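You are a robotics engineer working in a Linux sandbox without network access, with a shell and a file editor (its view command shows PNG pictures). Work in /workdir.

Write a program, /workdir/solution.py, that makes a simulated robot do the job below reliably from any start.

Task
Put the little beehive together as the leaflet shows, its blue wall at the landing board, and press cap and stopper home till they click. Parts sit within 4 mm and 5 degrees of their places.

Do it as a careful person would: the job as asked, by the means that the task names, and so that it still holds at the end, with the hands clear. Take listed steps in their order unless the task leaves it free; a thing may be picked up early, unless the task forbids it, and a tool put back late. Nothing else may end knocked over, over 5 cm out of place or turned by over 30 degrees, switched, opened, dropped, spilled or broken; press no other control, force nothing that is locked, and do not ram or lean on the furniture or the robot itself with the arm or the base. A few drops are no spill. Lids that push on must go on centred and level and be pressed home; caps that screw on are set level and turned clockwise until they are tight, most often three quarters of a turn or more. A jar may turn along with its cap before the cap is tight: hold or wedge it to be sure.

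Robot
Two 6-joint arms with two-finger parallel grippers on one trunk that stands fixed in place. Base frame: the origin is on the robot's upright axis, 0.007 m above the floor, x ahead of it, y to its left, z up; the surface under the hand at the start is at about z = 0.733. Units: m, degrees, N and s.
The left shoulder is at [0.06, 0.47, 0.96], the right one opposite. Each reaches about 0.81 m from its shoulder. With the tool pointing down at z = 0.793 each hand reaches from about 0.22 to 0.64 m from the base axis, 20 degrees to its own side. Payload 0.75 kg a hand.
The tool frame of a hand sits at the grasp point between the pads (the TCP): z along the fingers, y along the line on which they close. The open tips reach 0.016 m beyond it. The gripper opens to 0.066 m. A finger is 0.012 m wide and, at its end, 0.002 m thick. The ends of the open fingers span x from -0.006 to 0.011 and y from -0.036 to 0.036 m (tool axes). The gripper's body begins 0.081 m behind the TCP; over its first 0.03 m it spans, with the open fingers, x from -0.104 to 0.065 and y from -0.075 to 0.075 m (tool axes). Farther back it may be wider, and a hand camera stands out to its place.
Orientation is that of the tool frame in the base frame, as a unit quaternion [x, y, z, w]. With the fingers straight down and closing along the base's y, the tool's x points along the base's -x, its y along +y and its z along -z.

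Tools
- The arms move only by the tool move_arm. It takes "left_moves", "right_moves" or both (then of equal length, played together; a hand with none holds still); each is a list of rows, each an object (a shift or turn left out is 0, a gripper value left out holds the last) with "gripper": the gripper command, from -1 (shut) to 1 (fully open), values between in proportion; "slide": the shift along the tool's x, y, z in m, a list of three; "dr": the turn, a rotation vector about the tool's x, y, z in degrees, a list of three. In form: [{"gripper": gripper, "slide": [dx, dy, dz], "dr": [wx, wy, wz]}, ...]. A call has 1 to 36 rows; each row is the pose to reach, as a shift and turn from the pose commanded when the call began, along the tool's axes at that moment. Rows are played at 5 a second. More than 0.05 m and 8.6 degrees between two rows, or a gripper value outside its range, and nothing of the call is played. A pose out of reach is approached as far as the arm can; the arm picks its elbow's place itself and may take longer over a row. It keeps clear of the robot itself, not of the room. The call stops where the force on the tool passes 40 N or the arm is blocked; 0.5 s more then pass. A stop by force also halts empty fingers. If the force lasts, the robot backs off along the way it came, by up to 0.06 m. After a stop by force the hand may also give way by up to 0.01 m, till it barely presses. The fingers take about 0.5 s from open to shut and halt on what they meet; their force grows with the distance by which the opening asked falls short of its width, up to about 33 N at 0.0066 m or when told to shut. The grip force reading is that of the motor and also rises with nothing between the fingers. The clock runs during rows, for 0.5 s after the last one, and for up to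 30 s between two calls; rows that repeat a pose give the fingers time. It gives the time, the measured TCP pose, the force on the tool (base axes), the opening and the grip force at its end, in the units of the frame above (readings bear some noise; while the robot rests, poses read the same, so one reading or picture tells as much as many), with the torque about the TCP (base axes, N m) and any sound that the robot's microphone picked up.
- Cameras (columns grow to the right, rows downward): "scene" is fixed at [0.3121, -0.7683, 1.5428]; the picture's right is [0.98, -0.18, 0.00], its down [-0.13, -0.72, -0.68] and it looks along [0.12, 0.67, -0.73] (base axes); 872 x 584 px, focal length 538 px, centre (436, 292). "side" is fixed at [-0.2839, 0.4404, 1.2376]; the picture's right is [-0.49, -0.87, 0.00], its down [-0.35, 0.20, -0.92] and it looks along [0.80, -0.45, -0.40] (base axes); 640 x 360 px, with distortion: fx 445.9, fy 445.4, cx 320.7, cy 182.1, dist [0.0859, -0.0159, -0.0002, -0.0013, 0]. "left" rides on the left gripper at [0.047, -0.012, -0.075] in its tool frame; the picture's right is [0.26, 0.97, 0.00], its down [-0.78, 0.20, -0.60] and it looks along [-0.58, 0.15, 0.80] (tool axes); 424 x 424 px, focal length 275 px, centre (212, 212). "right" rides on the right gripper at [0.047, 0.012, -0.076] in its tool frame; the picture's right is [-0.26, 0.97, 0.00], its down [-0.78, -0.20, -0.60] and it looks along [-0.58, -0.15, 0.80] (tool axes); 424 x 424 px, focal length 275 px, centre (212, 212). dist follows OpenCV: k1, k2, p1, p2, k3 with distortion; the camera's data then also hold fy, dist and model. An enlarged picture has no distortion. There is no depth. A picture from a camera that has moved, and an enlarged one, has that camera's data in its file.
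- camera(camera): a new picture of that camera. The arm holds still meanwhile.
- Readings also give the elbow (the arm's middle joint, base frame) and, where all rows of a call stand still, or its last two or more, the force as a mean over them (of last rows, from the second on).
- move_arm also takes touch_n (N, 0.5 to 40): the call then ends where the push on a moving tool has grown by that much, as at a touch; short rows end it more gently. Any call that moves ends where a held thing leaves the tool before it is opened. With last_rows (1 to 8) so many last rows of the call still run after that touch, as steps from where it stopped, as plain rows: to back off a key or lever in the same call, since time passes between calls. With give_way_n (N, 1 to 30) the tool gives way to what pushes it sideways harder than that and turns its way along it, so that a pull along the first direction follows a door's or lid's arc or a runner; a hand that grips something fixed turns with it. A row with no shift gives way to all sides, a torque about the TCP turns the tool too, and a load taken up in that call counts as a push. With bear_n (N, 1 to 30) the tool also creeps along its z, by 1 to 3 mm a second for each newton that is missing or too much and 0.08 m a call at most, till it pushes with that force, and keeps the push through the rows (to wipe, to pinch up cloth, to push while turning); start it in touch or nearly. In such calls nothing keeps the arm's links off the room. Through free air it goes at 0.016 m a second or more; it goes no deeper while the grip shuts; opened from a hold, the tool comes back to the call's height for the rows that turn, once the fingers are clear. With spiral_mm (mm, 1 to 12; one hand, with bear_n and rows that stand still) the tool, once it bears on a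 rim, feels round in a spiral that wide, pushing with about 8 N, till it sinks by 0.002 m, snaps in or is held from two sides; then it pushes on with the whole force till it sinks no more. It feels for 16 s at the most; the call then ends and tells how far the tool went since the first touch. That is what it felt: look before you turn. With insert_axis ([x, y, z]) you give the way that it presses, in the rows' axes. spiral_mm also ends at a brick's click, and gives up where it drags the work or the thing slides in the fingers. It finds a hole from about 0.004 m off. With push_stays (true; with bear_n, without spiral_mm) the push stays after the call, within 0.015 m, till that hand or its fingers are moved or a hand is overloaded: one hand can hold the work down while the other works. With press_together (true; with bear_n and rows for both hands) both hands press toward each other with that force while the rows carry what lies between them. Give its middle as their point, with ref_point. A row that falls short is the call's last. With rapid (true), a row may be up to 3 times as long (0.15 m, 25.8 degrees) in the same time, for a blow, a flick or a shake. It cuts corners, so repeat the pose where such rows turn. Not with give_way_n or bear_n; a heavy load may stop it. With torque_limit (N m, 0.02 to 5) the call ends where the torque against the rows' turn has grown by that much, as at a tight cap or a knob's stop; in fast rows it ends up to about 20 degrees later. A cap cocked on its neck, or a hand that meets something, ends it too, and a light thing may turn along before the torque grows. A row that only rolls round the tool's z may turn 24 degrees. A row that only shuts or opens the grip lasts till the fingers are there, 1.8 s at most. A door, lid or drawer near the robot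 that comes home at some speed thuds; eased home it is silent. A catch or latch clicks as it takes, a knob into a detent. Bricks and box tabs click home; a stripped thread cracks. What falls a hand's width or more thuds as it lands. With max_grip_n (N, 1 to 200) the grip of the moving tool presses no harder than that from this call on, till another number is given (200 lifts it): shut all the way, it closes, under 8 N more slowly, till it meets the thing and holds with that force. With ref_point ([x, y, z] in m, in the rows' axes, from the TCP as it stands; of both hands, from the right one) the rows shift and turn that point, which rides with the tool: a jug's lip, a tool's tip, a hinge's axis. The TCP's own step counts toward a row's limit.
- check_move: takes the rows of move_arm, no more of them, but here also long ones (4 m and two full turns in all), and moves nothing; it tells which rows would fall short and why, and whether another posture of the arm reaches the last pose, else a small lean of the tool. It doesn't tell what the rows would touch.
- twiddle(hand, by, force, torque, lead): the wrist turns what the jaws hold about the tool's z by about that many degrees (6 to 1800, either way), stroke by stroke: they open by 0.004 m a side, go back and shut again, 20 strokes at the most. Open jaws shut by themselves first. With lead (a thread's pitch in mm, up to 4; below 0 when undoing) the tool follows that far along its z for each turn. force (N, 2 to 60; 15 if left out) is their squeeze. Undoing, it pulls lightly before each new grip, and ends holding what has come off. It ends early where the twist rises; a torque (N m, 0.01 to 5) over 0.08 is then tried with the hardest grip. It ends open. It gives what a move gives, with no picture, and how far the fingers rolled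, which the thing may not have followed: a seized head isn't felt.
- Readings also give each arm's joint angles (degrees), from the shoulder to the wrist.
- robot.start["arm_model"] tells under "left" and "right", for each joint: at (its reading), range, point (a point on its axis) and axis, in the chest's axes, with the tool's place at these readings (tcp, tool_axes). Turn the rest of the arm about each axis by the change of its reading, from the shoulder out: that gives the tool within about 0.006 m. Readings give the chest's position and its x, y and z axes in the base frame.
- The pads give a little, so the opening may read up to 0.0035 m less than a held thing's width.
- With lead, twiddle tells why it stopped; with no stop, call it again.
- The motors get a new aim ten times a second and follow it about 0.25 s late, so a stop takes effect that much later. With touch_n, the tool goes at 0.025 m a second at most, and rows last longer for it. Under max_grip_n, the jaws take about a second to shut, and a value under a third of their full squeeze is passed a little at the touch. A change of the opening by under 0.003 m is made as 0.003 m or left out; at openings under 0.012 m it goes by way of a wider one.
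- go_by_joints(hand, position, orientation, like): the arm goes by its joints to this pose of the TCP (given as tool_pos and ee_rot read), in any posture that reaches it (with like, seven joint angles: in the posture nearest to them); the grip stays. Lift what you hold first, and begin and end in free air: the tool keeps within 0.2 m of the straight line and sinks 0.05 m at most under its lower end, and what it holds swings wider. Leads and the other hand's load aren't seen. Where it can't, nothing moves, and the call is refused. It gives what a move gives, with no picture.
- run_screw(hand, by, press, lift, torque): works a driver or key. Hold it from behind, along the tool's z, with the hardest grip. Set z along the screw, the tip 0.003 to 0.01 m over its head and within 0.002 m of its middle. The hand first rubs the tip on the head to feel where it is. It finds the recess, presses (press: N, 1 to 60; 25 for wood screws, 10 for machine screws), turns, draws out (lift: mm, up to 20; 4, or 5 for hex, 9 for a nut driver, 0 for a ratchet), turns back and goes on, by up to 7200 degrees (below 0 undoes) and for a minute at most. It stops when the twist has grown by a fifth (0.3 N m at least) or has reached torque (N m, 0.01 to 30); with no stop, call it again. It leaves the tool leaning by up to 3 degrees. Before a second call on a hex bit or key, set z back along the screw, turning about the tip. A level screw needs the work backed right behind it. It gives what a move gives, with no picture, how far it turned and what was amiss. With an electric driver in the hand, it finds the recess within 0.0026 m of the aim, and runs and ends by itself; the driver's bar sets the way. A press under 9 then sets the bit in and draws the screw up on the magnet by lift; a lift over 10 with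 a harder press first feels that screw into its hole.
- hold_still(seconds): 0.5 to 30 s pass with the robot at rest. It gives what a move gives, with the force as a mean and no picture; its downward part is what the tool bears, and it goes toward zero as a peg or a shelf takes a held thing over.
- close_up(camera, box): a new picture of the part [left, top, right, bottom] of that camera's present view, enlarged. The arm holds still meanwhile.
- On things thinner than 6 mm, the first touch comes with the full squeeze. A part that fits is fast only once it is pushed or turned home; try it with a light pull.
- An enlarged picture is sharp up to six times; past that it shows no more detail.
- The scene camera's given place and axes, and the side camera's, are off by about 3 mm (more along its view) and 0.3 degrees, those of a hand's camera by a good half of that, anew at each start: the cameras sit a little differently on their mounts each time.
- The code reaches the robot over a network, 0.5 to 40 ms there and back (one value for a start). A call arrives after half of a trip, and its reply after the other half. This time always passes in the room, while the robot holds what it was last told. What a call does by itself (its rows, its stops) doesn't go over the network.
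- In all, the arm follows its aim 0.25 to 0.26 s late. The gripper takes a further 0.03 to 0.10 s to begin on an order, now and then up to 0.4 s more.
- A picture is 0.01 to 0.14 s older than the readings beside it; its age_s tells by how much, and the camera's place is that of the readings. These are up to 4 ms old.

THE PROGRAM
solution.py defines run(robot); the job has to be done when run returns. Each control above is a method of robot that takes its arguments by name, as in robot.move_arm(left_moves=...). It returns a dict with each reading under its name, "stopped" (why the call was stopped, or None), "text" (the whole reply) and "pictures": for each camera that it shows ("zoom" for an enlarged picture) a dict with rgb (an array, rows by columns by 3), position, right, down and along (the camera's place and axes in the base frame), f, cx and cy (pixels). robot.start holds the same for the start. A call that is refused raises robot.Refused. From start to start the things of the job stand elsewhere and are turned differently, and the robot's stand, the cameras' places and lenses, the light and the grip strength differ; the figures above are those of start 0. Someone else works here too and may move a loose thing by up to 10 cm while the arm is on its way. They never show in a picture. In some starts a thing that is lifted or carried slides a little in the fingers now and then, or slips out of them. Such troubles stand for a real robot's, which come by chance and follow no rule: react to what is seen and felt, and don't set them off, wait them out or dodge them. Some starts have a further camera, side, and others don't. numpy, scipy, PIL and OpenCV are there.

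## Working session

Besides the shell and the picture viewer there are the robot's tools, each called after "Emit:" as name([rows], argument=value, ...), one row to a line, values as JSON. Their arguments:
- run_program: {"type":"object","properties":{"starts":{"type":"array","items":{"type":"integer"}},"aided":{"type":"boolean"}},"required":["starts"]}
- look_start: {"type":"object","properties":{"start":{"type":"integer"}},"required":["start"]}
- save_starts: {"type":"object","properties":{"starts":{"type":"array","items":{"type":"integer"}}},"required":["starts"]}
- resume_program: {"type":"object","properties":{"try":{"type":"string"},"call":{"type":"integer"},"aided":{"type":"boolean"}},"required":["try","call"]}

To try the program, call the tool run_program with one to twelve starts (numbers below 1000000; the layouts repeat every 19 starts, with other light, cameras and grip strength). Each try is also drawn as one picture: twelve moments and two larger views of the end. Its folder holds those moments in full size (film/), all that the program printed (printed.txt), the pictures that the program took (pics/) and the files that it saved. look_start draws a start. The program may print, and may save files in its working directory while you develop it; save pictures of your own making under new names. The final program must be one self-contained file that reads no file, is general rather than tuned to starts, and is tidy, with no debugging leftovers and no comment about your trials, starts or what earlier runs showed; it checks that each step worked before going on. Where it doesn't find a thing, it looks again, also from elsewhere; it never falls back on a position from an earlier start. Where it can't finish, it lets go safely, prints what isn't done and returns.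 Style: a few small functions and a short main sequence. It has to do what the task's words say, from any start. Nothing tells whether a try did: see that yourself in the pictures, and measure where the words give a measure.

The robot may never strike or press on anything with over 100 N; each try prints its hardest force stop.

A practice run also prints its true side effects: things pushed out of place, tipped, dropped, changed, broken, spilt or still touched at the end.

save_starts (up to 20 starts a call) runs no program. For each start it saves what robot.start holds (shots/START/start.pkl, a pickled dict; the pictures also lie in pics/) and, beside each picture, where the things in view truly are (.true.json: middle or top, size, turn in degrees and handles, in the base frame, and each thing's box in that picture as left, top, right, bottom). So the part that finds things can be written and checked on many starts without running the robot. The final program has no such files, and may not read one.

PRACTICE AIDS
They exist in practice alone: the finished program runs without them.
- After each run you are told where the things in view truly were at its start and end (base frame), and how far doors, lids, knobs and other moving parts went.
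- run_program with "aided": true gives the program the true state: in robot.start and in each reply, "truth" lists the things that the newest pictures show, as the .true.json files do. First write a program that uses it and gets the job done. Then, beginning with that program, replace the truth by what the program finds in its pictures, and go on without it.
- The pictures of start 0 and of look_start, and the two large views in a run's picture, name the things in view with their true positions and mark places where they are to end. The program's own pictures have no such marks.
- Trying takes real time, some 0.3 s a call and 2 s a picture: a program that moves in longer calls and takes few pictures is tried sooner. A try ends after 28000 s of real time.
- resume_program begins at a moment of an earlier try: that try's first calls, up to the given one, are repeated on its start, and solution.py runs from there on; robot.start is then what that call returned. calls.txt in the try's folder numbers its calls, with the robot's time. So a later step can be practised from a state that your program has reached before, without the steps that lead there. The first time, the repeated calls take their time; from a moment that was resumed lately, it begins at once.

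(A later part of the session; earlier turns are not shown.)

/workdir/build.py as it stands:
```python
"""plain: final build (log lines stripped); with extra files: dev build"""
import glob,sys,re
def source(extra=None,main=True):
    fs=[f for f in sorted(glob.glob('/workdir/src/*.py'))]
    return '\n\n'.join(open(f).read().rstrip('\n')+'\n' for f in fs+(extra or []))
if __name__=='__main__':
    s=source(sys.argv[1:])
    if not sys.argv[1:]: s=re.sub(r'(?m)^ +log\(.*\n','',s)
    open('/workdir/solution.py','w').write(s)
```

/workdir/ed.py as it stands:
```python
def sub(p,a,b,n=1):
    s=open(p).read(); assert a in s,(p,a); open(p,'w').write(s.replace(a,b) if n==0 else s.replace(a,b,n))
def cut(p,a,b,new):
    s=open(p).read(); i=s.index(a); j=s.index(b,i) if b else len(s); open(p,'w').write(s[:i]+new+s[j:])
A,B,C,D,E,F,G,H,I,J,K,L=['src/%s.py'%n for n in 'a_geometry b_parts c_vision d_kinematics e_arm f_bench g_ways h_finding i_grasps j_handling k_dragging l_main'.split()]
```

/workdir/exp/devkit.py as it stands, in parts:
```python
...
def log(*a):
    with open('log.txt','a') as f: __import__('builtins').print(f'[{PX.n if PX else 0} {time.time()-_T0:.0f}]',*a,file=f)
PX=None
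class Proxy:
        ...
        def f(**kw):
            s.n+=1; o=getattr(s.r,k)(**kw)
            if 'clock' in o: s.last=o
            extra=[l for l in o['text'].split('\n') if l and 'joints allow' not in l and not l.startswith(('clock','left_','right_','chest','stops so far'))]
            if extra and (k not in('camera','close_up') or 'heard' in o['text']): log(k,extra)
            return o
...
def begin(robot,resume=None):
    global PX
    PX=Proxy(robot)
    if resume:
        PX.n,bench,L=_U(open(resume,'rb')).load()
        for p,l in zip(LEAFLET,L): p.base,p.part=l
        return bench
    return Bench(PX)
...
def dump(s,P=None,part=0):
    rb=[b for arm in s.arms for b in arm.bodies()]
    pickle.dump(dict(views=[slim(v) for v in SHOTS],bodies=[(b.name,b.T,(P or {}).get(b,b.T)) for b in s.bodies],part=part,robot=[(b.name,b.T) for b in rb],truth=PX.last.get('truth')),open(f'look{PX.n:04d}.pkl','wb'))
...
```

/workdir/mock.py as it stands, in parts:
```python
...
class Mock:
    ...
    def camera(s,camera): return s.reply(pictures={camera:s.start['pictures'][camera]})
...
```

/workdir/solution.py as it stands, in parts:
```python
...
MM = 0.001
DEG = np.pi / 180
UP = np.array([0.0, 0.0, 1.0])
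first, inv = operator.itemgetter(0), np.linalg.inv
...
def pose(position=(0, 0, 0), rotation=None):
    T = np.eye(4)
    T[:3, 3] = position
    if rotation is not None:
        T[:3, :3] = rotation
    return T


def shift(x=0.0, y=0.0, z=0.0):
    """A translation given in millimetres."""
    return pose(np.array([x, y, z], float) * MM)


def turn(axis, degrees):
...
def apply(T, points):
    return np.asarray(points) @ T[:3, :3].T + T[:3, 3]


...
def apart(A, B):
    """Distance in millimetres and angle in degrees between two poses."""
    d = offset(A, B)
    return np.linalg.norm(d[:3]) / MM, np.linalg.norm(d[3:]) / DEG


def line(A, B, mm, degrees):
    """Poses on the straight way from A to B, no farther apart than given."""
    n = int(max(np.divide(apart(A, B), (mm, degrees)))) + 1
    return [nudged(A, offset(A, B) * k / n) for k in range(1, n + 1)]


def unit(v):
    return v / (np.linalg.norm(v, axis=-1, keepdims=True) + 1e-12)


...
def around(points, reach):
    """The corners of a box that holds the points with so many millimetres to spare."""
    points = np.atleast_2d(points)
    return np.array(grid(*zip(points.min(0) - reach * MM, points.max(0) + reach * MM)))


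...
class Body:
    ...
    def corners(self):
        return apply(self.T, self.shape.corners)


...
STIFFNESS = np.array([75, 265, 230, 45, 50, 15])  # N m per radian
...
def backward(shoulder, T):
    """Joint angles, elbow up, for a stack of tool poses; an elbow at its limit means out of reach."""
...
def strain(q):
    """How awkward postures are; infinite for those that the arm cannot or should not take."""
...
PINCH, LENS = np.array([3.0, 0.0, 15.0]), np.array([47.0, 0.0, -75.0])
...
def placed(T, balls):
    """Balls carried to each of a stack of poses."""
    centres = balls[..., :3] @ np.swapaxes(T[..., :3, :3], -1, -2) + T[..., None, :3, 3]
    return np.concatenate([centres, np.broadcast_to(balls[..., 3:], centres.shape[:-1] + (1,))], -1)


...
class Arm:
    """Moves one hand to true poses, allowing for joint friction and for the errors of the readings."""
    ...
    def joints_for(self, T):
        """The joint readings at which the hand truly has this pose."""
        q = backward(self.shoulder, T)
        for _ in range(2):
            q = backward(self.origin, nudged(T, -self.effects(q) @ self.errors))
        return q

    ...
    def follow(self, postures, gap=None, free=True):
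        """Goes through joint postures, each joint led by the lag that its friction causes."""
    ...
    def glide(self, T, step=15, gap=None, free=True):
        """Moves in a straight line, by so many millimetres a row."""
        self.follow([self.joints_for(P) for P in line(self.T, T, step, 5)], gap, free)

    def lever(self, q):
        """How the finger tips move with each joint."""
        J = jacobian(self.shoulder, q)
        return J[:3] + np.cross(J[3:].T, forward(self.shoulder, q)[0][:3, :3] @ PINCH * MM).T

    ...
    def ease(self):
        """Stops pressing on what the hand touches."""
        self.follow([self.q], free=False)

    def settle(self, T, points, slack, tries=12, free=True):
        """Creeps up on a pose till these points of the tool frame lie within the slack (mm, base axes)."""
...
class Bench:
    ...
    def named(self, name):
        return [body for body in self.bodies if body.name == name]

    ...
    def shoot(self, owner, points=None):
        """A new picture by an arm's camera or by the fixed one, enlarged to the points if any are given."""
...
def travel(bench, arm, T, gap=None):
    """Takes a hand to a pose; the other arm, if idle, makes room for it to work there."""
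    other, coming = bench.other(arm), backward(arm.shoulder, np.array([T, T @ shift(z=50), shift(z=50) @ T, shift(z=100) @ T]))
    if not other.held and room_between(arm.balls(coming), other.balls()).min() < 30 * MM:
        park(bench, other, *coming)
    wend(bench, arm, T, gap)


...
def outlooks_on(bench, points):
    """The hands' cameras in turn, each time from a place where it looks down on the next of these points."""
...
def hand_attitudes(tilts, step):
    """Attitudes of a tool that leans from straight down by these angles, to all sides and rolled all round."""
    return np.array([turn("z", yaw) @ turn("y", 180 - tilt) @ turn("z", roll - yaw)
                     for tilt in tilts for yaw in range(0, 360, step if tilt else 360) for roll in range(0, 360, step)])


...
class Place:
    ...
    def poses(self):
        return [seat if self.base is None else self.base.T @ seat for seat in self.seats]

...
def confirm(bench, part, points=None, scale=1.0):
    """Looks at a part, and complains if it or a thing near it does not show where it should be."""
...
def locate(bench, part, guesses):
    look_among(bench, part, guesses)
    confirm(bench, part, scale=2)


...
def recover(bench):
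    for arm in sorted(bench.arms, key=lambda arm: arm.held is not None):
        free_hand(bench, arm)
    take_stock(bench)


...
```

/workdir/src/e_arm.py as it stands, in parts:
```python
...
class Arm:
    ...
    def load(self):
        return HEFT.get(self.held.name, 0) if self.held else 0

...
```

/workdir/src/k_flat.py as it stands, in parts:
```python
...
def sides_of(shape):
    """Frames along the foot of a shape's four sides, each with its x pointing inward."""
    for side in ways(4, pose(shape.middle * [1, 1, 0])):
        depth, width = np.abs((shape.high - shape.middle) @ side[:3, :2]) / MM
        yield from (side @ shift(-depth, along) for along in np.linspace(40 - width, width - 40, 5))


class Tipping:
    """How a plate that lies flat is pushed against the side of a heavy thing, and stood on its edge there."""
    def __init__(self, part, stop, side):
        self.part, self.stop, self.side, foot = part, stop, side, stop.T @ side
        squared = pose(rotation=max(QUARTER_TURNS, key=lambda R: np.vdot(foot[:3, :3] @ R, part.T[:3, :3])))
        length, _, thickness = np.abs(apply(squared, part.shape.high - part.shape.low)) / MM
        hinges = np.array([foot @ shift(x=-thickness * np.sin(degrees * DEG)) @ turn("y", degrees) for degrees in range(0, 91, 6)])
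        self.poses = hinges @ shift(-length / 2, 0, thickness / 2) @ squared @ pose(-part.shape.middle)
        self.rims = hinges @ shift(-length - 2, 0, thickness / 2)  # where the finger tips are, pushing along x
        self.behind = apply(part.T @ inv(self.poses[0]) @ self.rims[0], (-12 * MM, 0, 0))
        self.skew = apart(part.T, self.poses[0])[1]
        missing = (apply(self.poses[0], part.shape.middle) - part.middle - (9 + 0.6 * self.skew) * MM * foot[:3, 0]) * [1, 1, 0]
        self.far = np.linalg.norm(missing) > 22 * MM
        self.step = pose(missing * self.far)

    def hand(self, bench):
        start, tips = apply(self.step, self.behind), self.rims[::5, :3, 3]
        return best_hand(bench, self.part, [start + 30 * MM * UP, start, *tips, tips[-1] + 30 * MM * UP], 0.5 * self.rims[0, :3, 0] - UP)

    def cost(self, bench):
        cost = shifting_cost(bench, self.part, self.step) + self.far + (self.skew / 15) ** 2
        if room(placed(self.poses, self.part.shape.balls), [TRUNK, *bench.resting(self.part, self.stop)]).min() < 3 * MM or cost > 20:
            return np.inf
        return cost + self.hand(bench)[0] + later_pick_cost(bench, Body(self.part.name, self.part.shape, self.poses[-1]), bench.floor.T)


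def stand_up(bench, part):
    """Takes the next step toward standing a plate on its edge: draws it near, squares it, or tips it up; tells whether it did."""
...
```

```bash
cd /workdir && python3 - <<'E'
from ed import *
F='src/k_flat.py'
sub(F,"""        hinges = np.array([foot @ shift(x=-thickness * np.sin(degrees * DEG)) @ turn("y", degrees) for degrees in range(0, 91, 6)])
        self.poses = hinges @ shift(-length / 2, 0, thickness / 2) @ squared @ pose(-part.shape.middle)
        self.rims = hinges @ shift(-length - 2, 0, thickness / 2)  # where the finger tips are, pushing along x
        self.behind = apply(part.T @ inv(self.poses[0]) @ self.rims[0], (-12 * MM, 0, 0))
        self.skew = apart(part.T, self.poses[0])[1]
        missing = (apply(self.poses[0], part.shape.middle) - part.middle - (9 + 0.6 * self.skew) * MM * foot[:3, 0]) * [1, 1, 0]
        self.far = np.linalg.norm(missing) > 22 * MM
        self.step = pose(missing * self.far)
""","""        self.skew, (ahead, aside, _) = apart(part.T, foot @ squared)[1], apply(inv(foot), part.middle) / MM
        missing = -np.array([ahead + length / 2 + 9 + 0.6 * self.skew, aside, 0]) * MM
        self.far = np.linalg.norm(missing) > 22 * MM
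        self.step = pose(foot[:3, :3] @ missing * self.far)
        hinges = np.array([foot @ shift(-thickness * np.sin(degrees * DEG), aside * (not self.far)) @ turn("y", degrees)
                           for degrees in range(0, 91, 6)])
        self.poses = hinges @ shift(-length / 2, 0, thickness / 2) @ squared @ pose(-part.shape.middle)
        self.rims = hinges @ shift(-length - 2, 0, thickness / 2)  # where the finger tips are, pushing along x
        self.behind = apply(part.T @ inv(self.poses[0]) @ self.rims[0], (-12 * MM, 0, 0))
""")
E
cat > exp/tip.py <<'E'
import glob
def run(robot):
    bench=begin(robot,sorted(glob.glob('/workdir/runs/050_start0/snap*'))[2])
    part=[b for b in bench.named('end wall') if not b.base][0]; stop=bench.named('wall rack')[0]; arm=bench.arms[0]
    side=min(sides_of(stop.shape),key=lambda s:abs(apply(inv(stop.T@s),part.middle)[1])+abs(apply(inv(stop.T@s),part.middle)[0]+.055))
    ims=[]
    S=([0],range(1,6),range(6,11),[11,12],[13,14],[15]); W=(range(16),)
    for name,lean,roll,F,stages,st,low in (('staged',20,90,3.5,S,4,2),('whole',20,90,3.5,W,4,2),('whole',20,90,3.5,W,6,0),('staged',20,90,2.5,S,4,0)):
      try:
        plan=Tipping(part,stop,side); log('VAR far',plan.far,plan.skew)
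        R=(plan.rims[0]@turn('y',180-lean)@turn('z',roll))[:3,:3]
        if roll==90 and not np.isfinite(strain(backward(arm.shoulder,pose(plan.behind,R)))): R=R@turn('z',180)[:3,:3]
        tip=np.array((3,0,15),float); at=lambda p:pose(p,R)@shift(*-tip)
        travel(bench,arm,at(plan.behind+.025*UP),0); confirm(bench,part,scale=2)
        side=side@shift(y=apply(inv(stop.T@side),part.middle)[1]/MM); plan=Tipping(part,stop,side)
        b=plan.behind-low*MM*UP; rims=plan.rims@shift(z=-low)
        arm.glide(at(b),6,free=False); arm.settle(at(b),[tip*MM],(3,3,1),4,free=False)
        last=arm.T; row=[]
        def see(tag,k):
            z=bench.shoot(bench,around(rims[8,:3,3],75)); h=bench.shoot(arm)
            row.append(np.vstack([cv2.resize(z.rgb[:,144:728],(220,220),interpolation=cv2.INTER_AREA),cv2.resize(h.rgb,(220,220),interpolation=cv2.INTER_AREA)]))
            t=[(x['tilt'],x['centre']) for x in PX.camera(camera='scene')['truth'] if x['name']=='end wall']
            log('VAR',name,F,tag,'tip off',(apply(arm.T,tip*MM)-plan.rims[k,:3,3])@plan.rims[k,:3,:3]*1e3,t)
        for ks in stages:
            Q=[]
            for k in ks:
                for T in line(last,at(rims[k,:3,3]),st,3): q=arm.joints_for(T); Q.append(q+F*rims[k,:3,0]@arm.lever(q)/STIFFNESS)
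                last=T
            arm.follow(Q,free=False); see(6*k,k)
        arm.ease(); see('eased',15); arm.glide(shift(z=30)@arm.T,6); see('lifted',15)
        ims.append(np.hstack(row)); locate(bench,part,[plan.poses[0],plan.poses[-1]])
        if np.ptp(part.corners[:,2])>.05:
            top=plan.rims[-1,:3,3]; x=plan.rims[0,:3,0]
            for p in (top+.03*UP+.02*x,top-.01*UP+.02*x,top-.01*UP-.02*x,top+.03*UP-.02*x): arm.glide(at(p),5,free=False)
            locate(bench,part,[plan.poses[0],pose(-.01*x)@plan.poses[0]])
      except Trouble as e: log('VAR',name,e)
    pickle.dump(ims,open('ims.pkl','wb'))
E
python3 build.py exp/devkit.py exp/tip.py && python3 -c "import ast;ast.parse(open('solution.py').read())"
```

```text
(no output)
```

Emit:
resume_program(try="050_start0", call=240, aided=true)

```text
start 0: the program ran to its end; ended at 336 s after 57 calls; force stops 0; side effects: none; picture: runs/052_start0/film.png
truly, at the start (base frame, m): hive floor middle [0.588, -0.032, 0.8], turned -81.0 degrees; blue front wall middle [0.584, 0.266, 0.791], turned -83.0 degrees; white back wall middle [0.634, 0.272, 0.791], turned -83.0 degrees; end wall middle [0.539, 0.26, 0.791], turned -83.0 degrees; end wall middle [0.497, 0.255, 0.791], turned -83.0 degrees; yellow entrance slide middle [0.432, -0.069, 0.752], turned -85.0 degrees; green vent slide middle [0.382, -0.2, 0.736], turned 178.0 degrees; comb frame middle [0.338, 0.377, 0.781], turned -81.0 degrees; comb frame middle [0.345, 0.334, 0.781], turned -81.0 degrees; comb frame middle [0.352, 0.29, 0.781], turned -81.0 degrees; comb frame middle [0.358, 0.247, 0.781], turned -81.0 degrees; black feeder middle [0.366, 0.2, 0.781], turned -81.0 degrees; sugar slab middle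 [0.373, 0.155, 0.777], turned -81.0 degrees; crown board middle [0.467, -0.388, 0.744], turned -94.0 degrees; queen cage middle [0.439, 0.104, 0.768], turned 11.0 degrees; hive roof middle [0.695, -0.36, 0.767], turned -91.0 degrees
truly, at the end (base frame, m): hive floor middle [0.588, -0.032, 0.8], turned -81.0 degrees; blue front wall middle [0.585, 0.258, 0.791], turned -84.0 degrees; white back wall middle [0.634, 0.264, 0.791], turned -84.0 degrees; end wall middle [0.539, 0.253, 0.791], turned -84.0 degrees; end wall middle [0.607, 0.419, 0.738], turned 6.0 degrees; yellow entrance slide middle [0.432, -0.069, 0.752], turned -85.0 degrees; green vent slide middle [0.382, -0.2, 0.736], turned 178.0 degrees; comb frame middle [0.338, 0.377, 0.781], turned -81.0 degrees; comb frame middle [0.345, 0.334, 0.781], turned -81.0 degrees; comb frame middle [0.352, 0.29, 0.781], turned -81.0 degrees; comb frame middle [0.358, 0.247, 0.781], turned -81.0 degrees; black feeder middle [0.366, 0.2, 0.781], turned -81.0 degrees; sugar slab middle [0.373, 0.155, 0.777], turned -81.0 degrees; crown board middle [0.467, -0.388, 0.744], turned -94.0 degrees; queen cage middle [0.439, 0.104, 0.768], turned 11.0 degrees; hive roof middle [0.695, -0.36, 0.767], turned -91.0 degrees
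```

```bash
cd /workdir && grep -E "VAR|look " runs/052_start0/log.txt | cut -c1-230; python3 - <<'E'
import pickle,numpy as np,cv2
ims=pickle.load(open('/workdir/runs/052_start0/ims.pkl','rb'))
W=max(i.shape[1] for i in ims)
cv2.imwrite('/workdir/v/a.jpg',np.vstack([np.pad(i,((0,0),(0,W-i.shape[1]),(0,0))) for i in ims])[...,::-1])
E
```

```text
[240 0] VAR far False 0.5192271741046239
[246 8] look end wall 0.71/364 moved [-0.1  0.2 -0.5 -0.2  0.2  0.4] 4 views all 0.53 cpu 0.5
[252 11] VAR staged 3.5 0 tip off [ 1.  -2.9 -3.9] [(0, [0.539, 0.258, 0.791]), (90, [0.604, 0.425, 0.738])]
[256 17] VAR staged 3.5 30 tip off [ 5.3 -1.4 -1.8] [(0, [0.539, 0.256, 0.791]), (122, [0.607, 0.416, 0.764])]
[260 22] VAR staged 3.5 60 tip off [ 6.9 -3.1  2.1] [(0, [0.539, 0.255, 0.791]), (153, [0.61, 0.397, 0.781])]
[261 24] VAR staged the left hand falls short
[261 24] VAR far False 0.0928620136603882
[266 27] look end wall 0.70/326 moved [ 3.4 -0.4  0.3  0.3  0.  -0.9] 4 views all 0.53 cpu 0.4
[270 34] VAR whole the left hand falls short
[270 34] VAR far False 0.4427784584735368
[275 37] look end wall 0.70/329 moved [ 0.6 -2.8 -0.  -0.  -0.1 -0. ] 4 views all 0.53 cpu 0.4
[277 41] VAR whole the left hand falls short
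[277 41] VAR far False 0.2472577296671348
[282 44] look end wall 0.70/352 moved [-0.1 -1.1 -0.   0.1  0.1 -0.2] 4 views all 0.52 cpu 0.4
[288 48] VAR staged 2.5 0 tip off [1.8 0.  0.7] [(0, [0.539, 0.253, 0.791]), (90, [0.607, 0.419, 0.738])]
[292 51] VAR staged 2.5 30 tip off [ 7.  -2.4  2. ] [(0, [0.539, 0.253, 0.791]), (90, [0.607, 0.419, 0.738])]
[296 55] VAR staged 2.5 60 tip off [ 2.4 -5.7 -1.1] [(0, [0.539, 0.253, 0.791]), (90, [0.607, 0.419, 0.738])]
[297 55] VAR staged the left hand falls shortTraceback (most recent call last):
  File "<stdin>", line 3, in <module>
ValueError: max() iterable argument is empty
```

```bash
cd /workdir && python3 - <<'E'
from ed import *
F='src/k_flat.py'
sub(F,"for degrees in range(0, 91, 6)])","for degrees in np.clip(range(-10, 91, 2), 0, 90)])")
sub(F,"hinges @ shift(-length - 2, 0, thickness / 2)","hinges @ shift(-length, 0, thickness / 2 - 3)")
sub(F,"self.rims[::5, :3, 3]","self.rims[5::15, :3, 3]")
sub(F,"placed(self.poses, self","placed(self.poses[5::5], self")
E
cat > exp/tip.py <<'E'
import glob
def run(robot):
    bench=begin(robot,sorted(glob.glob('/workdir/runs/050_start0/snap*'))[2])
    part=[b for b in bench.named('end wall') if not b.base][0]; arm=bench.arms[0]
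    for n in range(6):
      try:
        flat=part.T
        log('VAR did',stand_up(bench,part),[(x['tilt'],x['centre']) for x in PX.camera(camera='scene')['truth'] if x['name']=='end wall'])
        if np.ptp(part.corners[:,2])>.05:
            at=lambda p:pose(p,arm.T[:3,:3])@shift(*-PINCH)
            top=part.middle+.052*UP; x=unit((part.middle-apply(flat,part.shape.middle))*[1,1,0])
            for p in (top+.02*UP+.02*x,top-.006*UP+.02*x,top-.006*UP-.02*x,top+.03*UP-.02*x): arm.glide(at(p),5,free=False)
            for _ in outlooks_on(bench,[apply(flat,part.shape.middle)]): locate(bench,part,[flat,pose(-.01*x)@flat])
      except Trouble as e: log('VAR',e); recover(bench)
E
python3 build.py exp/devkit.py exp/tip.py && python3 -c "import ast;ast.parse(open('solution.py').read())"
```

```text
(no output)
```

Emit:
resume_program(try="050_start0", call=240, aided=true)

```text
start 0: the program ran to its end; ended at 499 s after 124 calls; force stops 0; side effects: none; picture: runs/053_start0/film.png
truly, at the start (base frame, m): hive floor middle [0.588, -0.032, 0.8], turned -81.0 degrees; blue front wall middle [0.584, 0.266, 0.791], turned -83.0 degrees; white back wall middle [0.634, 0.272, 0.791], turned -83.0 degrees; end wall middle [0.539, 0.26, 0.791], turned -83.0 degrees; end wall middle [0.497, 0.255, 0.791], turned -83.0 degrees; yellow entrance slide middle [0.432, -0.069, 0.752], turned -85.0 degrees; green vent slide middle [0.382, -0.2, 0.736], turned 178.0 degrees; comb frame middle [0.338, 0.377, 0.781], turned -81.0 degrees; comb frame middle [0.345, 0.334, 0.781], turned -81.0 degrees; comb frame middle [0.352, 0.29, 0.781], turned -81.0 degrees; comb frame middle [0.358, 0.247, 0.781], turned -81.0 degrees; black feeder middle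 [0.366, 0.2, 0.781], turned -81.0 degrees; sugar slab middle [0.373, 0.155, 0.777], turned -81.0 degrees; crown board middle [0.467, -0.388, 0.744], turned -94.0 degrees; queen cage middle [0.439, 0.104, 0.768], turned 11.0 degrees; hive roof middle [0.695, -0.36, 0.767], turned -91.0 degrees
truly, at the end (base frame, m): hive floor middle [0.588, -0.032, 0.8], turned -81.0 degrees; blue front wall middle [0.584, 0.255, 0.791], turned -83.0 degrees; white back wall middle [0.634, 0.261, 0.791], turned -83.0 degrees; end wall middle [0.539, 0.25, 0.791], turned -83.0 degrees; end wall middle [0.604, 0.418, 0.738], turned 7.0 degrees; yellow entrance slide middle [0.432, -0.069, 0.752], turned -85.0 degrees; green vent slide middle [0.382, -0.2, 0.736], turned 178.0 degrees; comb frame middle [0.338, 0.377, 0.781], turned -81.0 degrees; comb frame middle [0.345, 0.334, 0.781], turned -81.0 degrees; comb frame middle [0.352, 0.29, 0.781], turned -81.0 degrees; comb frame middle [0.358, 0.247, 0.781], turned -81.0 degrees; black feeder middle [0.366, 0.2, 0.781], turned -81.0 degrees; sugar slab middle [0.373, 0.155, 0.777], turned -81.0 degrees; crown board middle [0.467, -0.388, 0.744], turned -94.0 degrees; queen cage middle [0.439, 0.104, 0.768], turned 11.0 degrees; hive roof middle [0.695, -0.36, 0.767], turned -91.0 degrees
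```

```bash
cd /workdir && grep -E "VAR|TIPPED|hauled|settle" runs/053_start0/log.txt | cut -c1-230
```

```text
[247 9] settle left 1 calls miss 0.70 [ 0.3  0.6  0.7  0.2 -0.2 -0.4]
[249 18]    hauled [ 0.  -0.  -3.5] read [-9.7  0.   1.6] gap 0.0 short [ 0.  -2.1  6.  -0.3 -0.5 -0.3]
[260 27]    TIPPED 51 wall rack [-12.  100.  -99.5 -88.9 -11.5  -0.3] lean [ 0.3  0.  -0.9] x [ 0.2 -1.   0.1]
[261 28] VAR did True [(0, [0.539, 0.257, 0.791]), (90, [0.604, 0.425, 0.738])]
[268 37] settle left 1 calls miss 0.85 [ 1.3  0.5  0.7  0.  -0.1  0.1]
[270 44]    hauled [ 0.  -0.  -3.5] read [-9.   0.1  0.5] gap 0.0 short [-0.  -1.7  4.9 -0.2 -0.4 -0.2]
[281 54]    TIPPED 51 wall rack [-12.2  98.9 -99.5 -89.3 -11.3  -0.4] lean [ 0.3  0.  -0.9] x [ 0.2 -1.   0.1]
[282 55] VAR did True [(0, [0.539, 0.255, 0.791]), (90, [0.605, 0.423, 0.738])]
[288 63] settle left 0 calls miss 0.77 [-1.5  1.5  0.1  0.1  0.5 -0.2]
[290 70]    hauled [ 0.  -0.  -3.5] read [2.3 0.3 1.8] gap 0.0 short [-3.   0.4  2.5 -0.3  0.4 -0. ]
[301 80]    TIPPED 51 wall rack [-11.8  98.9 -99.3 -89.1 -11.1  -0.4] lean [ 0.3  0.1 -0.9] x [ 0.5 -0.8  0.1]
[302 81] VAR did True [(0, [0.539, 0.254, 0.791]), (90, [0.605, 0.422, 0.738])]
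[308 88] settle left 0 calls miss 0.77 [ 1.4 -0.2  0.6  0.2  0.  -0. ]
[310 95]    hauled [ 0.  -0.  -3.5] read [-5.  -0.4  2.1] gap 0.0 short [ 1.7 -2.8  7.5 -0.5 -0.5  0.4]
[321 103]    TIPPED 51 wall rack [-11.8  98.6 -99.8 -89.3 -11.   -0.4] lean [ 0.3  0.1 -0.9] x [ 0.5 -0.8  0.1]
[322 103] VAR did True [(0, [0.539, 0.251, 0.791]), (90, [0.606, 0.419, 0.738])]
[328 111] settle left 0 calls miss 0.19 [ 0.3  0.4  0.   0.4  0.2 -0.3]
[330 118]    hauled [ 0.  -0.  -3.5] read [-10.9   0.8   1.5] gap 0.0 short [ 1.1 -1.7  6.2 -0.2 -0.5 -0. ]
[341 128]    TIPPED 51 wall rack [-11.9 100.7 -99.6 -89.3 -10.9  -0.4] lean [ 0.3  0.  -0.9] x [-0.1 -1.  -0.1]
[342 128] VAR did True [(0, [0.539, 0.251, 0.791]), (90, [0.606, 0.419, 0.738])]
[349 137] settle left 1 calls miss 0.14 [-0.4 -0.1  0.1  0.1 -0.5 -0.3]
[351 144]    hauled [ 0.  -0.  -3.5] read [-11.5   1.4  -0.1] gap 0.0 short [ 2.7 -2.1  8.1 -0.1 -1.   0.2]
[363 156]    TIPPED 51 wall rack [-13.4  99.8 -99.1 -88.9 -10.7  -0.2] lean [ 0.2  0.  -1. ] x [ 0.2 -1.   0. ]
[364 156] VAR did True [(0, [0.539, 0.25, 0.791]), (90, [0.604, 0.418, 0.738])]
```

```bash
cd /workdir && cat > exp/tip.py <<'E'
import glob
def run(robot):
    bench=begin(robot,sorted(glob.glob('/workdir/runs/050_start0/snap*'))[2])
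    part=[b for b in bench.named('end wall') if not b.base][0]; arm=bench.arms[0]
    _send=Arm.send; ims=[]; C=[7]
    def see(tag):
        z=bench.shoot(bench,around(np.array([.605,.40,.79]),75)); h=bench.shoot(arm)
        ims[-1].append(np.vstack([cv2.resize(z.rgb[:,144:728],(220,220),interpolation=cv2.INTER_AREA),cv2.resize(h.rgb,(220,220),interpolation=cv2.INTER_AREA)]))
        log('VAR',tag,'tip',apply(arm.T,PINCH*MM)*1e3,'aim-read',(arm.aim-arm.read)[:3,3]*1e3,[(x['tilt'],x['centre']) for x in PX.camera(camera='scene')['truth'] if x['name']=='end wall'][1:])
    def send(s,aims,gap=None):
        if len(aims)<45: return _send(s,aims,gap)
        for k in range(0,len(aims),C[0]): _send(s,aims[k:k+C[0]]); see(k+C[0])
    Arm.send=send
    for C[0] in (7,18):
        ims.append([]); stand_up(bench,part); see('end')
        if np.ptp(part.corners[:,2])>.05: break
    pickle.dump([np.hstack(i) for i in ims],open('ims.pkl','wb'))
E
python3 build.py exp/devkit.py exp/tip.py && python3 -c "import ast;ast.parse(open('solution.py').read())"
```

```text
(no output)
```

Emit:
resume_program(try="050_start0", call=240, aided=true)

```text
start 0: the program ran to its end; ended at 350 s after 90 calls; force stops 0; side effects: none; picture: runs/054_start0/film.png
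truly, at the start (base frame, m): hive floor middle [0.588, -0.032, 0.8], turned -81.0 degrees; blue front wall middle [0.584, 0.266, 0.791], turned -83.0 degrees; white back wall middle [0.634, 0.272, 0.791], turned -83.0 degrees; end wall middle [0.539, 0.26, 0.791], turned -83.0 degrees; end wall middle [0.497, 0.255, 0.791], turned -83.0 degrees; yellow entrance slide middle [0.432, -0.069, 0.752], turned -85.0 degrees; green vent slide middle [0.382, -0.2, 0.736], turned 178.0 degrees; comb frame middle [0.338, 0.377, 0.781], turned -81.0 degrees; comb frame middle [0.345, 0.334, 0.781], turned -81.0 degrees; comb frame middle [0.352, 0.29, 0.781], turned -81.0 degrees; comb frame middle [0.358, 0.247, 0.781], turned -81.0 degrees; black feeder middle [0.366, 0.2, 0.781], turned -81.0 degrees; sugar slab middle [0.373, 0.155, 0.777], turned -81.0 degrees; crown board middle [0.467, -0.388, 0.744], turned -94.0 degrees; queen cage middle [0.439, 0.104, 0.768], turned 11.0 degrees; hive roof middle [0.695, -0.36, 0.767], turned -91.0 degrees
truly, at the end (base frame, m): hive floor middle [0.588, -0.032, 0.8], turned -81.0 degrees; blue front wall middle [0.585, 0.262, 0.791], turned -83.0 degrees; white back wall middle [0.634, 0.268, 0.791], turned -83.0 degrees; end wall middle [0.539, 0.256, 0.791], turned -83.0 degrees; end wall middle [0.605, 0.424, 0.738], turned 7.0 degrees; yellow entrance slide middle [0.432, -0.069, 0.752], turned -85.0 degrees; green vent slide middle [0.382, -0.2, 0.736], turned 178.0 degrees; comb frame middle [0.338, 0.377, 0.781], turned -81.0 degrees; comb frame middle [0.345, 0.334, 0.781], turned -81.0 degrees; comb frame middle [0.352, 0.29, 0.781], turned -81.0 degrees; comb frame middle [0.358, 0.247, 0.781], turned -81.0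 degrees; black feeder middle [0.366, 0.2, 0.781], turned -81.0 degrees; sugar slab middle [0.373, 0.155, 0.777], turned -81.0 degrees; crown board middle [0.467, -0.388, 0.744], turned -94.0 degrees; queen cage middle [0.439, 0.104, 0.768], turned 11.0 degrees; hive roof middle [0.695, -0.36, 0.767], turned -91.0 degrees
```

```bash
cd /workdir && grep -E "VAR|TIPPED|hauled|settle" runs/054_start0/log.txt | cut -c1-230; grep -n "^PINCH" src/*.py; python3 - <<'E'
import pickle,numpy as np,cv2
ims=pickle.load(open('/workdir/runs/054_start0/ims.pkl','rb'))
W=max(i.shape[1] for i in ims)
cv2.imwrite('/workdir/v/a.jpg',np.vstack([np.pad(i,((0,0),(0,W-i.shape[1]),(0,0))) for i in ims])[...,::-1])
E
```

```text
[247 9] settle left 1 calls miss 0.65 [ 0.2  0.5  0.6  0.1  0.  -0. ]
[251 12] VAR 7 tip [598.5 483.6 730.3] aim-read [  2.8 -16.2  12.5] [(90, [0.604, 0.424, 0.738])]
[255 15] VAR 14 tip [598.8 483.2 749.6] aim-read [  1.5 -16.1  13.7] [(100, [0.604, 0.424, 0.747])]
[259 19] VAR 21 tip [600.  458.  773.7] aim-read [ 4.1  4.4 16. ] [(90, [0.604, 0.426, 0.738])]
[263 21] VAR 28 tip [600.1 450.4 793.7] aim-read [ 4.3  1.9 16. ] [(90, [0.604, 0.426, 0.738])]
[267 23] VAR 35 tip [600.4 436.  809. ] aim-read [ 5.4  2.  16.7] [(90, [0.604, 0.426, 0.738])]
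[271 26] VAR 42 tip [604.2 418.3 819.6] aim-read [ 3.8  1.8 17.2] [(90, [0.604, 0.426, 0.738])]
[275 29] VAR 49 tip [607.7 397.8 827.8] aim-read [ 0.5  2.2 -0.2] [(90, [0.604, 0.426, 0.738])]
[279 31] VAR 56 tip [611.4 386.5 828.1] aim-read [ 0.6  1.6 -0. ] [(90, [0.604, 0.426, 0.738])]
[279 31]    hauled [ 0.  -0.  -3.5] read [-11.2   0.2   1.4] gap 0.0 short [-0.3 -1.   5.4 -0.3 -0.4 -0.3]
[290 40]    TIPPED 51 wall rack [-12.1 100.5 -99.4 -89.  -11.6  -0.3] lean [ 0.3  0.  -0.9] x [ 0.2 -1.   0.1]
[293 41] VAR end tip [ 206.2  152.  1054. ] aim-read [-2.3  1.   1.6] [(90, [0.604, 0.426, 0.738])]
[300 50] settle left 1 calls miss 0.18 [ 0.2 -0.3  0.1 -0.  -0.3  0.1]
[304 55] VAR 18 tip [598.7 477.  764.5] aim-read [  4.9 -13.1  17. ] [(90, [0.605, 0.424, 0.738])]
[308 58] VAR 36 tip [601.3 432.2 811.7] aim-read [ 3.9  2.1 17.1] [(90, [0.605, 0.424, 0.738])]
[312 61] VAR 54 tip [608.8 385.6 828.7] aim-read [ 2.   1.3 -0.4] [(90, [0.605, 0.424, 0.738])]
[316 63] VAR 72 tip [610.3 385.8 829.2] aim-read [ 0.6  1.1 -0.9] [(90, [0.605, 0.424, 0.738])]
[316 63]    hauled [ 0.  -0.  -3.5] read [-10.9  -0.1  -0.4] gap 0.0 short [ 1.1 -0.8  4.2 -0.4 -0.3 -0.2]
[327 72]    TIPPED 51 wall rack [-11.6  99.5 -99.5 -89.3 -11.4  -0.4] lean [ 0.3  0.  -0.9] x [ 0.2 -1.   0.1]
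[330 74] VAR end tip [ 205.5  151.1 1054. ] aim-read [-2.4  3.2  1.5] [(90, [0.605, 0.424, 0.738])]
src/b_parts.py:100:PINCHES = {  # the axis along which the fingers close, the width between them (none to push) and the points between their tips
src/d_kinematics.py:88:PINCH, LENS = np.array([3.0, 0.0, 15.0]), np.array([47.0, 0.0, -75.0])
```

View /workdir/v/a.jpg

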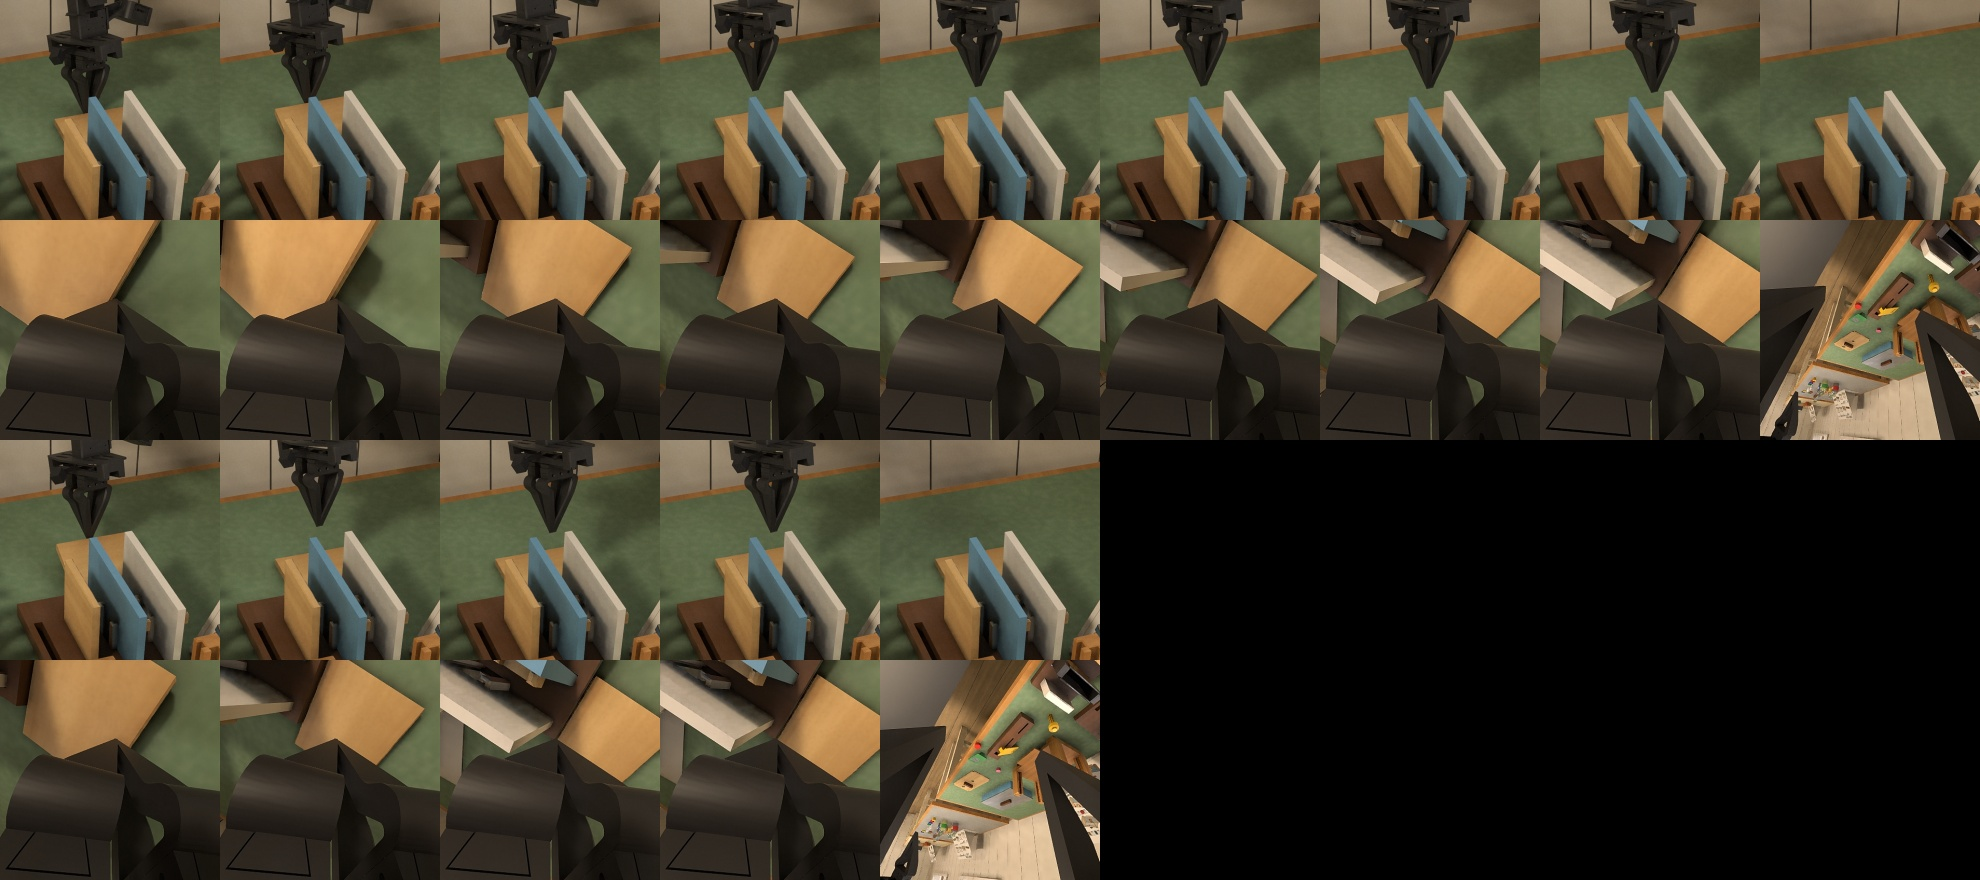

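```bash
cd /workdir && grep -n -A8 "^def hand_attitudes" src/*.py | cut -c1-200; grep -n -A14 "^def tightness" src/*.py | cut -c1-220; sed -n 80,110p src/d_kinematics.py | cut -c1-200
cat > exp/tip.py <<'E'
import glob
def run(robot):
    bench=begin(robot,sorted(glob.glob('/workdir/runs/050_start0/snap*'))[2])
    part=[b for b in bench.named('end wall') if not b.base][0]; stop=bench.named('wall rack')[0]; arm=bench.arms[0]
    side=min(sides_of(stop.shape),key=lambda s:abs(apply(inv(stop.T@s),part.middle)[1])+abs(apply(inv(stop.T@s),part.middle)[0]+.055))
    tr=lambda:[x['tilt'] for x in PX.camera(camera='scene')['truth'] if x['name']=='end wall'][1:]
    for name,lean,gap,F,dg,low in (('back',20,0,3.5,10,5),('pad',10,50,3.5,10,5),('pad',20,50,3.5,5,5),('back',30,0,3.5,5,5),('side',15,0,3.5,10,5),('pad',15,50,3,10,6),('back',20,0,3.5,5,6),('side',15,0,3.5,5,5)):
      try:
        plan=Tipping(part,stop,side); F0=plan.rims[0,:3,:3]
        A=hand_attitudes(range(0,51,5),10); L=F0.T@A[:,:3,:3]
        tips=np.array([(3,-np.sign(l[0,1])*(gap/2+1) if gap else 0,15) for l in L])
        tools=np.array([[pose(p)@a@shift(*-t) for a,t in zip(A,tips)] for p in (plan.behind,*plan.rims[5::15,:3,3],plan.rims[-1,:3,3]+.03*UP)])
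        c=np.max([strain(backward(arm.shoulder,t)) for t in tools],0)+abs(np.arctan2(L[:,0,2],-L[:,2,2])/DEG-lean)/2+20*abs(L[:,0,1 if name=='side' else 0])+5*abs(L[:,1,2])
        k=c.argmin(); R=A[k,:3,:3]; tip=tips[k]; at=lambda p:pose(p,R)@shift(*-tip)
        travel(bench,arm,at(plan.behind+.025*UP),gap); confirm(bench,part,scale=2)
        side=side@shift(y=apply(inv(stop.T@side),part.middle)[1]/MM); plan=Tipping(part,stop,side)
        b=plan.behind; rims=plan.rims[5:]@shift(z=3-low)
        arm.glide(at(b),6,free=False); arm.settle(at(b),[tip*MM],(3,3,1),4,free=False)
        def go(rows): arm.follow([(q:=arm.joints_for(at(p)))+f@arm.lever(q)/STIFFNESS for p,f in rows],free=False)
        out=[]
        def see(k): out.extend([(apply(arm.T,tip*MM)-plan.rims[5+k,:3,3])@plan.rims[5+k,:3,:3]*1e3,tr()])
        go([(b+(rims[0,:3,3]-b)*s,F*s*rims[0,:3,0]) for s in (.2,.4,.6,.8,1,1)]); see(0)
        for a,z in ((0,25),(25,45)):
            go([(rims[k,:3,3],F*rims[k,:3,0]) for k in np.linspace(a,z,(z-a)*2//dg+1)[1:].round().astype(int)]); see(z)
        arm.ease(); out.append(tr()); arm.glide(shift(z=30)@arm.T,6); out.append(tr())
        log('VAR',name,lean,dg,low,'z',L[k,:,2],'x',L[k,:,0],*out)
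        locate(bench,part,[plan.poses[0],plan.poses[-1]])
        if np.ptp(part.corners[:,2])>.05:
            top=plan.rims[-1,:3,3]; x=plan.rims[0,:3,0]
            for p in (top+.03*UP+.02*x,top-.006*UP+.02*x,top-.006*UP-.02*x,top+.03*UP-.02*x): arm.glide(at(p),5,free=False)
            locate(bench,part,[plan.poses[0],pose(-.01*x)@plan.poses[0]])
      except Trouble as e: log('VAR',name,e); arm.glide(shift(z=30)@arm.T,6)
E
python3 build.py exp/devkit.py exp/tip.py && python3 -c "import ast;ast.parse(open('solution.py').read())"
```

```text
src/i_grasps.py:163:def hand_attitudes(tilts, step):
src/i_grasps.py-164-    """Attitudes of a tool that leans from straight down by these angles, to all sides and rolled all round."""
src/i_grasps.py-165-    return np.array([turn("z", yaw) @ turn("y", 180 - tilt) @ turn("z", roll - yaw)
src/i_grasps.py-166-                     for tilt in tilts for yaw in range(0, 360, step if tilt else 360) for roll in range(0, 360, step)])
src/i_grasps.py-167-
src/i_grasps.py-168-
src/i_grasps.py-169-@functools.cache
src/i_grasps.py-170-def meeting_poses():
src/i_grasps.py-171-    """Poses of a tool between the shoulders, high over the table."""
src/i_grasps.py:80:def tightness(bench, arm, part, tools, gaps, lifted=False):
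src/i_grasps.py-81-    """The cost of stacks of tool poses (way point, grasp): for strain, and for coming near other things."""
src/i_grasps.py-82-    q = backward(arm.shoulder, tools)
src/i_grasps.py-83-    cost = strain(q).max(0) + np.where(np.ptp(q, axis=0).max(1) < 80 * DEG, 0, np.inf)
src/i_grasps.py-84-    k = np.nonzero(np.isfinite(cost))[0]
src/i_grasps.py-85-    if len(k):
src/i_grasps.py-86-        cost[k] += burden(arm.shoulder, q[:, k], lifted * HEFT.get(part.name, 0)).max(0)
src/i_grasps.py-87-        hands = hand_balls(gaps[k])
src/i_grasps.py-88-        balls = np.array([arm_balls(arm.shoulder, postures[k], hands) for postures in q])
src/i_grasps.py-89-        cost[k] += (nearness_cost(balls, bench.obstacles(part)) + np.interp(bench.overhang(balls), (0.02, 0.1), (0, 2))).max(0)
src/i_grasps.py-90-    return cost
src/i_grasps.py-91-
src/i_grasps.py-92-
src/i_grasps.py-93-def leans(part):
src/i_grasps.py-94-    """By how much the fingers may lean against the faces that they pinch, each with its cost."""
    return Solid([(x, sign * (half_gap + y), z) for z, xs, ys in sections for x in xs for y in ys], "robot")


OPEN_FINGERS = Shape([part for s in (-1, 1) for part in (finger_tip(s, 33, "black"), finger_root(s, 33))])
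FINGERS = {s: Shape([finger_tip(s, 0, "robot"), finger_root(s, 0)]) for s in (-1, 1)}
PALM = Shape([box(18, 76, (-100, -73), "robot"), box((-38, 22), 40, (-225, -100), "robot"),
              box((18, 65), 22, (-95, -70), "robot"), box((-114, -38), 25, (-135, -90), "robot")])
LINK = Shape([box(30, 30, (-30, 330), "robot")])
PINCH, LENS = np.array([3.0, 0.0, 15.0]), np.array([47.0, 0.0, -75.0])
FINGER_BALLS = np.array([(x, y, z, r) for z, r, y, xs in (
    (15, 1.5, 0.9, (-0.5, 6.5)), (10, 2, 2.4, (-2, 7)), (4, 3, 4.1, (-3.5, 2, 7.5)), (-3, 4, 6, (-5, 1.5, 8)),
    (-11, 6, 8.2, (-6, 1, 8)), (-21, 8, 11, (-8, 8)), (-33, 11, 13.5, (-10, 10)), (-47, 13, 15, (-14, 0, 16)),
    (-64, 14, 15, (-9, 9))) for x in xs])
PALM_BALLS = np.array([(0, y, -87, 24) for y in range(-63, 64, 21)] + [
    (32, 0, -86, 22), (52, -11, -82, 18), (52, 11, -82, 18), (-10, 0, -120, 42), (-8, 0, -160, 48), (0, 0, -200, 52),
    (-55, 0, -118, 24), (-82, -8, -114, 27), (-82, 8, -114, 27), (-97, -8, -108, 26), (-97, 8, -108, 26)])


def hand_balls(gap):
    """Balls (x, y, z, radius) that cover the hand, in the tool frame, for one finger gap or for each of many."""
    finger = FINGER_BALLS + np.multiply.outer(gap, [[0, 0.5, 0, 0]])
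    palm = np.broadcast_to(PALM_BALLS, np.shape(gap) + PALM_BALLS.shape)
    return np.concatenate([finger, finger * [1, -1, 1, 1], palm], -2) * MM


def placed(T, balls):
    """Balls carried to each of a stack of poses."""
    centres = balls[..., :3] @ np.swapaxes(T[..., :3, :3], -1, -2) + T[..., None, :3, 3]
    return np.concatenate([centres, np.broadcast_to(balls[..., 3:], centres.shape[:-1] + (1,))], -1)
```

Emit:
resume_program(try="050_start0", call=240, aided=true)

```text
start 0: the program ran to its end; ended at 427 s after 212 calls; force stops 0; side effects: none; picture: runs/055_start0/film.png
truly, at the start (base frame, m): hive floor middle [0.588, -0.032, 0.8], turned -81.0 degrees; blue front wall middle [0.584, 0.266, 0.791], turned -83.0 degrees; white back wall middle [0.634, 0.272, 0.791], turned -83.0 degrees; end wall middle [0.539, 0.26, 0.791], turned -83.0 degrees; end wall middle [0.497, 0.255, 0.791], turned -83.0 degrees; yellow entrance slide middle [0.432, -0.069, 0.752], turned -85.0 degrees; green vent slide middle [0.382, -0.2, 0.736], turned 178.0 degrees; comb frame middle [0.338, 0.377, 0.781], turned -81.0 degrees; comb frame middle [0.345, 0.334, 0.781], turned -81.0 degrees; comb frame middle [0.352, 0.29, 0.781], turned -81.0 degrees; comb frame middle [0.358, 0.247, 0.781], turned -81.0 degrees; black feeder middle [0.366, 0.2, 0.781], turned -81.0 degrees; sugar slab middle [0.373, 0.155, 0.777], turned -81.0 degrees; crown board middle [0.467, -0.388, 0.744], turned -94.0 degrees; queen cage middle [0.439, 0.104, 0.768], turned 11.0 degrees; hive roof middle [0.695, -0.36, 0.767], turned -91.0 degrees
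truly, at the end (base frame, m): hive floor middle [0.588, -0.032, 0.8], turned -81.0 degrees; blue front wall middle [0.584, 0.249, 0.791], turned -83.0 degrees; white back wall middle [0.64, 0.254, 0.791], turned -83.0 degrees; end wall middle [0.538, 0.243, 0.791], turned -83.0 degrees; end wall middle [0.607, 0.409, 0.738], turned 7.0 degrees; yellow entrance slide middle [0.432, -0.069, 0.752], turned -85.0 degrees; green vent slide middle [0.382, -0.2, 0.736], turned 178.0 degrees; comb frame middle [0.338, 0.377, 0.781], turned -81.0 degrees; comb frame middle [0.345, 0.334, 0.781], turned -81.0 degrees; comb frame middle [0.352, 0.29, 0.781], turned -81.0 degrees; comb frame middle [0.358, 0.247, 0.781], turned -81.0 degrees; black feeder middle [0.366, 0.2, 0.781], turned -81.0 degrees; sugar slab middle [0.373, 0.155, 0.777], turned -81.0 degrees; crown board middle [0.467, -0.388, 0.744], turned -94.0 degrees; queen cage middle [0.439, 0.104, 0.768], turned 11.0 degrees; hive roof middle [0.695, -0.36, 0.767], turned -91.0 degrees
```

```bash
cd /workdir && grep -E "VAR" runs/055_start0/log.txt | cut -c1-230
```

```text
[257 18] VAR back 20 10 5 z [ 0.3  0.  -0.9] x [ 0. -1. -0.] [-1.  -0.3 -0.8] [90] [ 4.2 -0.4 -4.1] [139] [ 4.3 -1.6 -2.9] [180] [180] [180]
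[291 45] VAR pad 10 10 5 z [ 0.2  0.  -1. ] x [ 0.1 -1.  -0. ] [ 0.4  3.1 -0.5] [90] [ 8.9 -1.1  4.3] [145] [  3.9   5.4 -27.9] [165] [164] [90]
[316 67] VAR pad 20 5 5 z [ 0.3  0.  -0.9] x [ 0.1 -1.  -0. ] [-0.5  0.3 -0.5] [90] [ 8.4 -6.2  1. ] [143] [ 7.8 -4.1 -2.7] [180] [180] [180]
[350 93] VAR back 30 5 5 z [ 0.5 -0.1 -0.9] x [ 0.  -1.   0.1] [-0.9  2.4  0.3] [90] [ 5.8 -0.3  3.3] [90] [ 6.6  2.3 -3.6] [90] [90] [90]
[374 111] VAR side 15 10 5 z [ 0.3  0.  -1. ] x [-1.  -0.1 -0.3] [-5.6  2.2  1.2] [90] [ 6.  -2.7  3.6] [90] [ 4.8 -3.  -3.6] [90] [90] [90]
[398 130] VAR pad 15 10 6 z [ 0.3  0.  -1. ] x [ 0.1 -1.  -0. ] [-1.1  4.7  0.8] [90] [ 0.3 -1.  -2.3] [136] [-1.4  0.8 -4.7] [174] [173] [90]
[421 146] VAR back 20 5 6 z [ 0.3 -0.  -0.9] x [ 0.1 -1.   0.1] [-15.9   0.2  -0.2] [90] [10.6 -4.2  1.3] [90] [ 5.6 -3.1 -4.7] [90] [90] [90]
[445 164] VAR side 15 5 5 z [ 0.3 -0.  -1. ] x [-1.  -0.1 -0.3] [4.7 3.  1.3] [90] [ 8.2 -3.5  4.6] [90] [ 3.6 -0.4 -2.8] [90] [90] [90]
```

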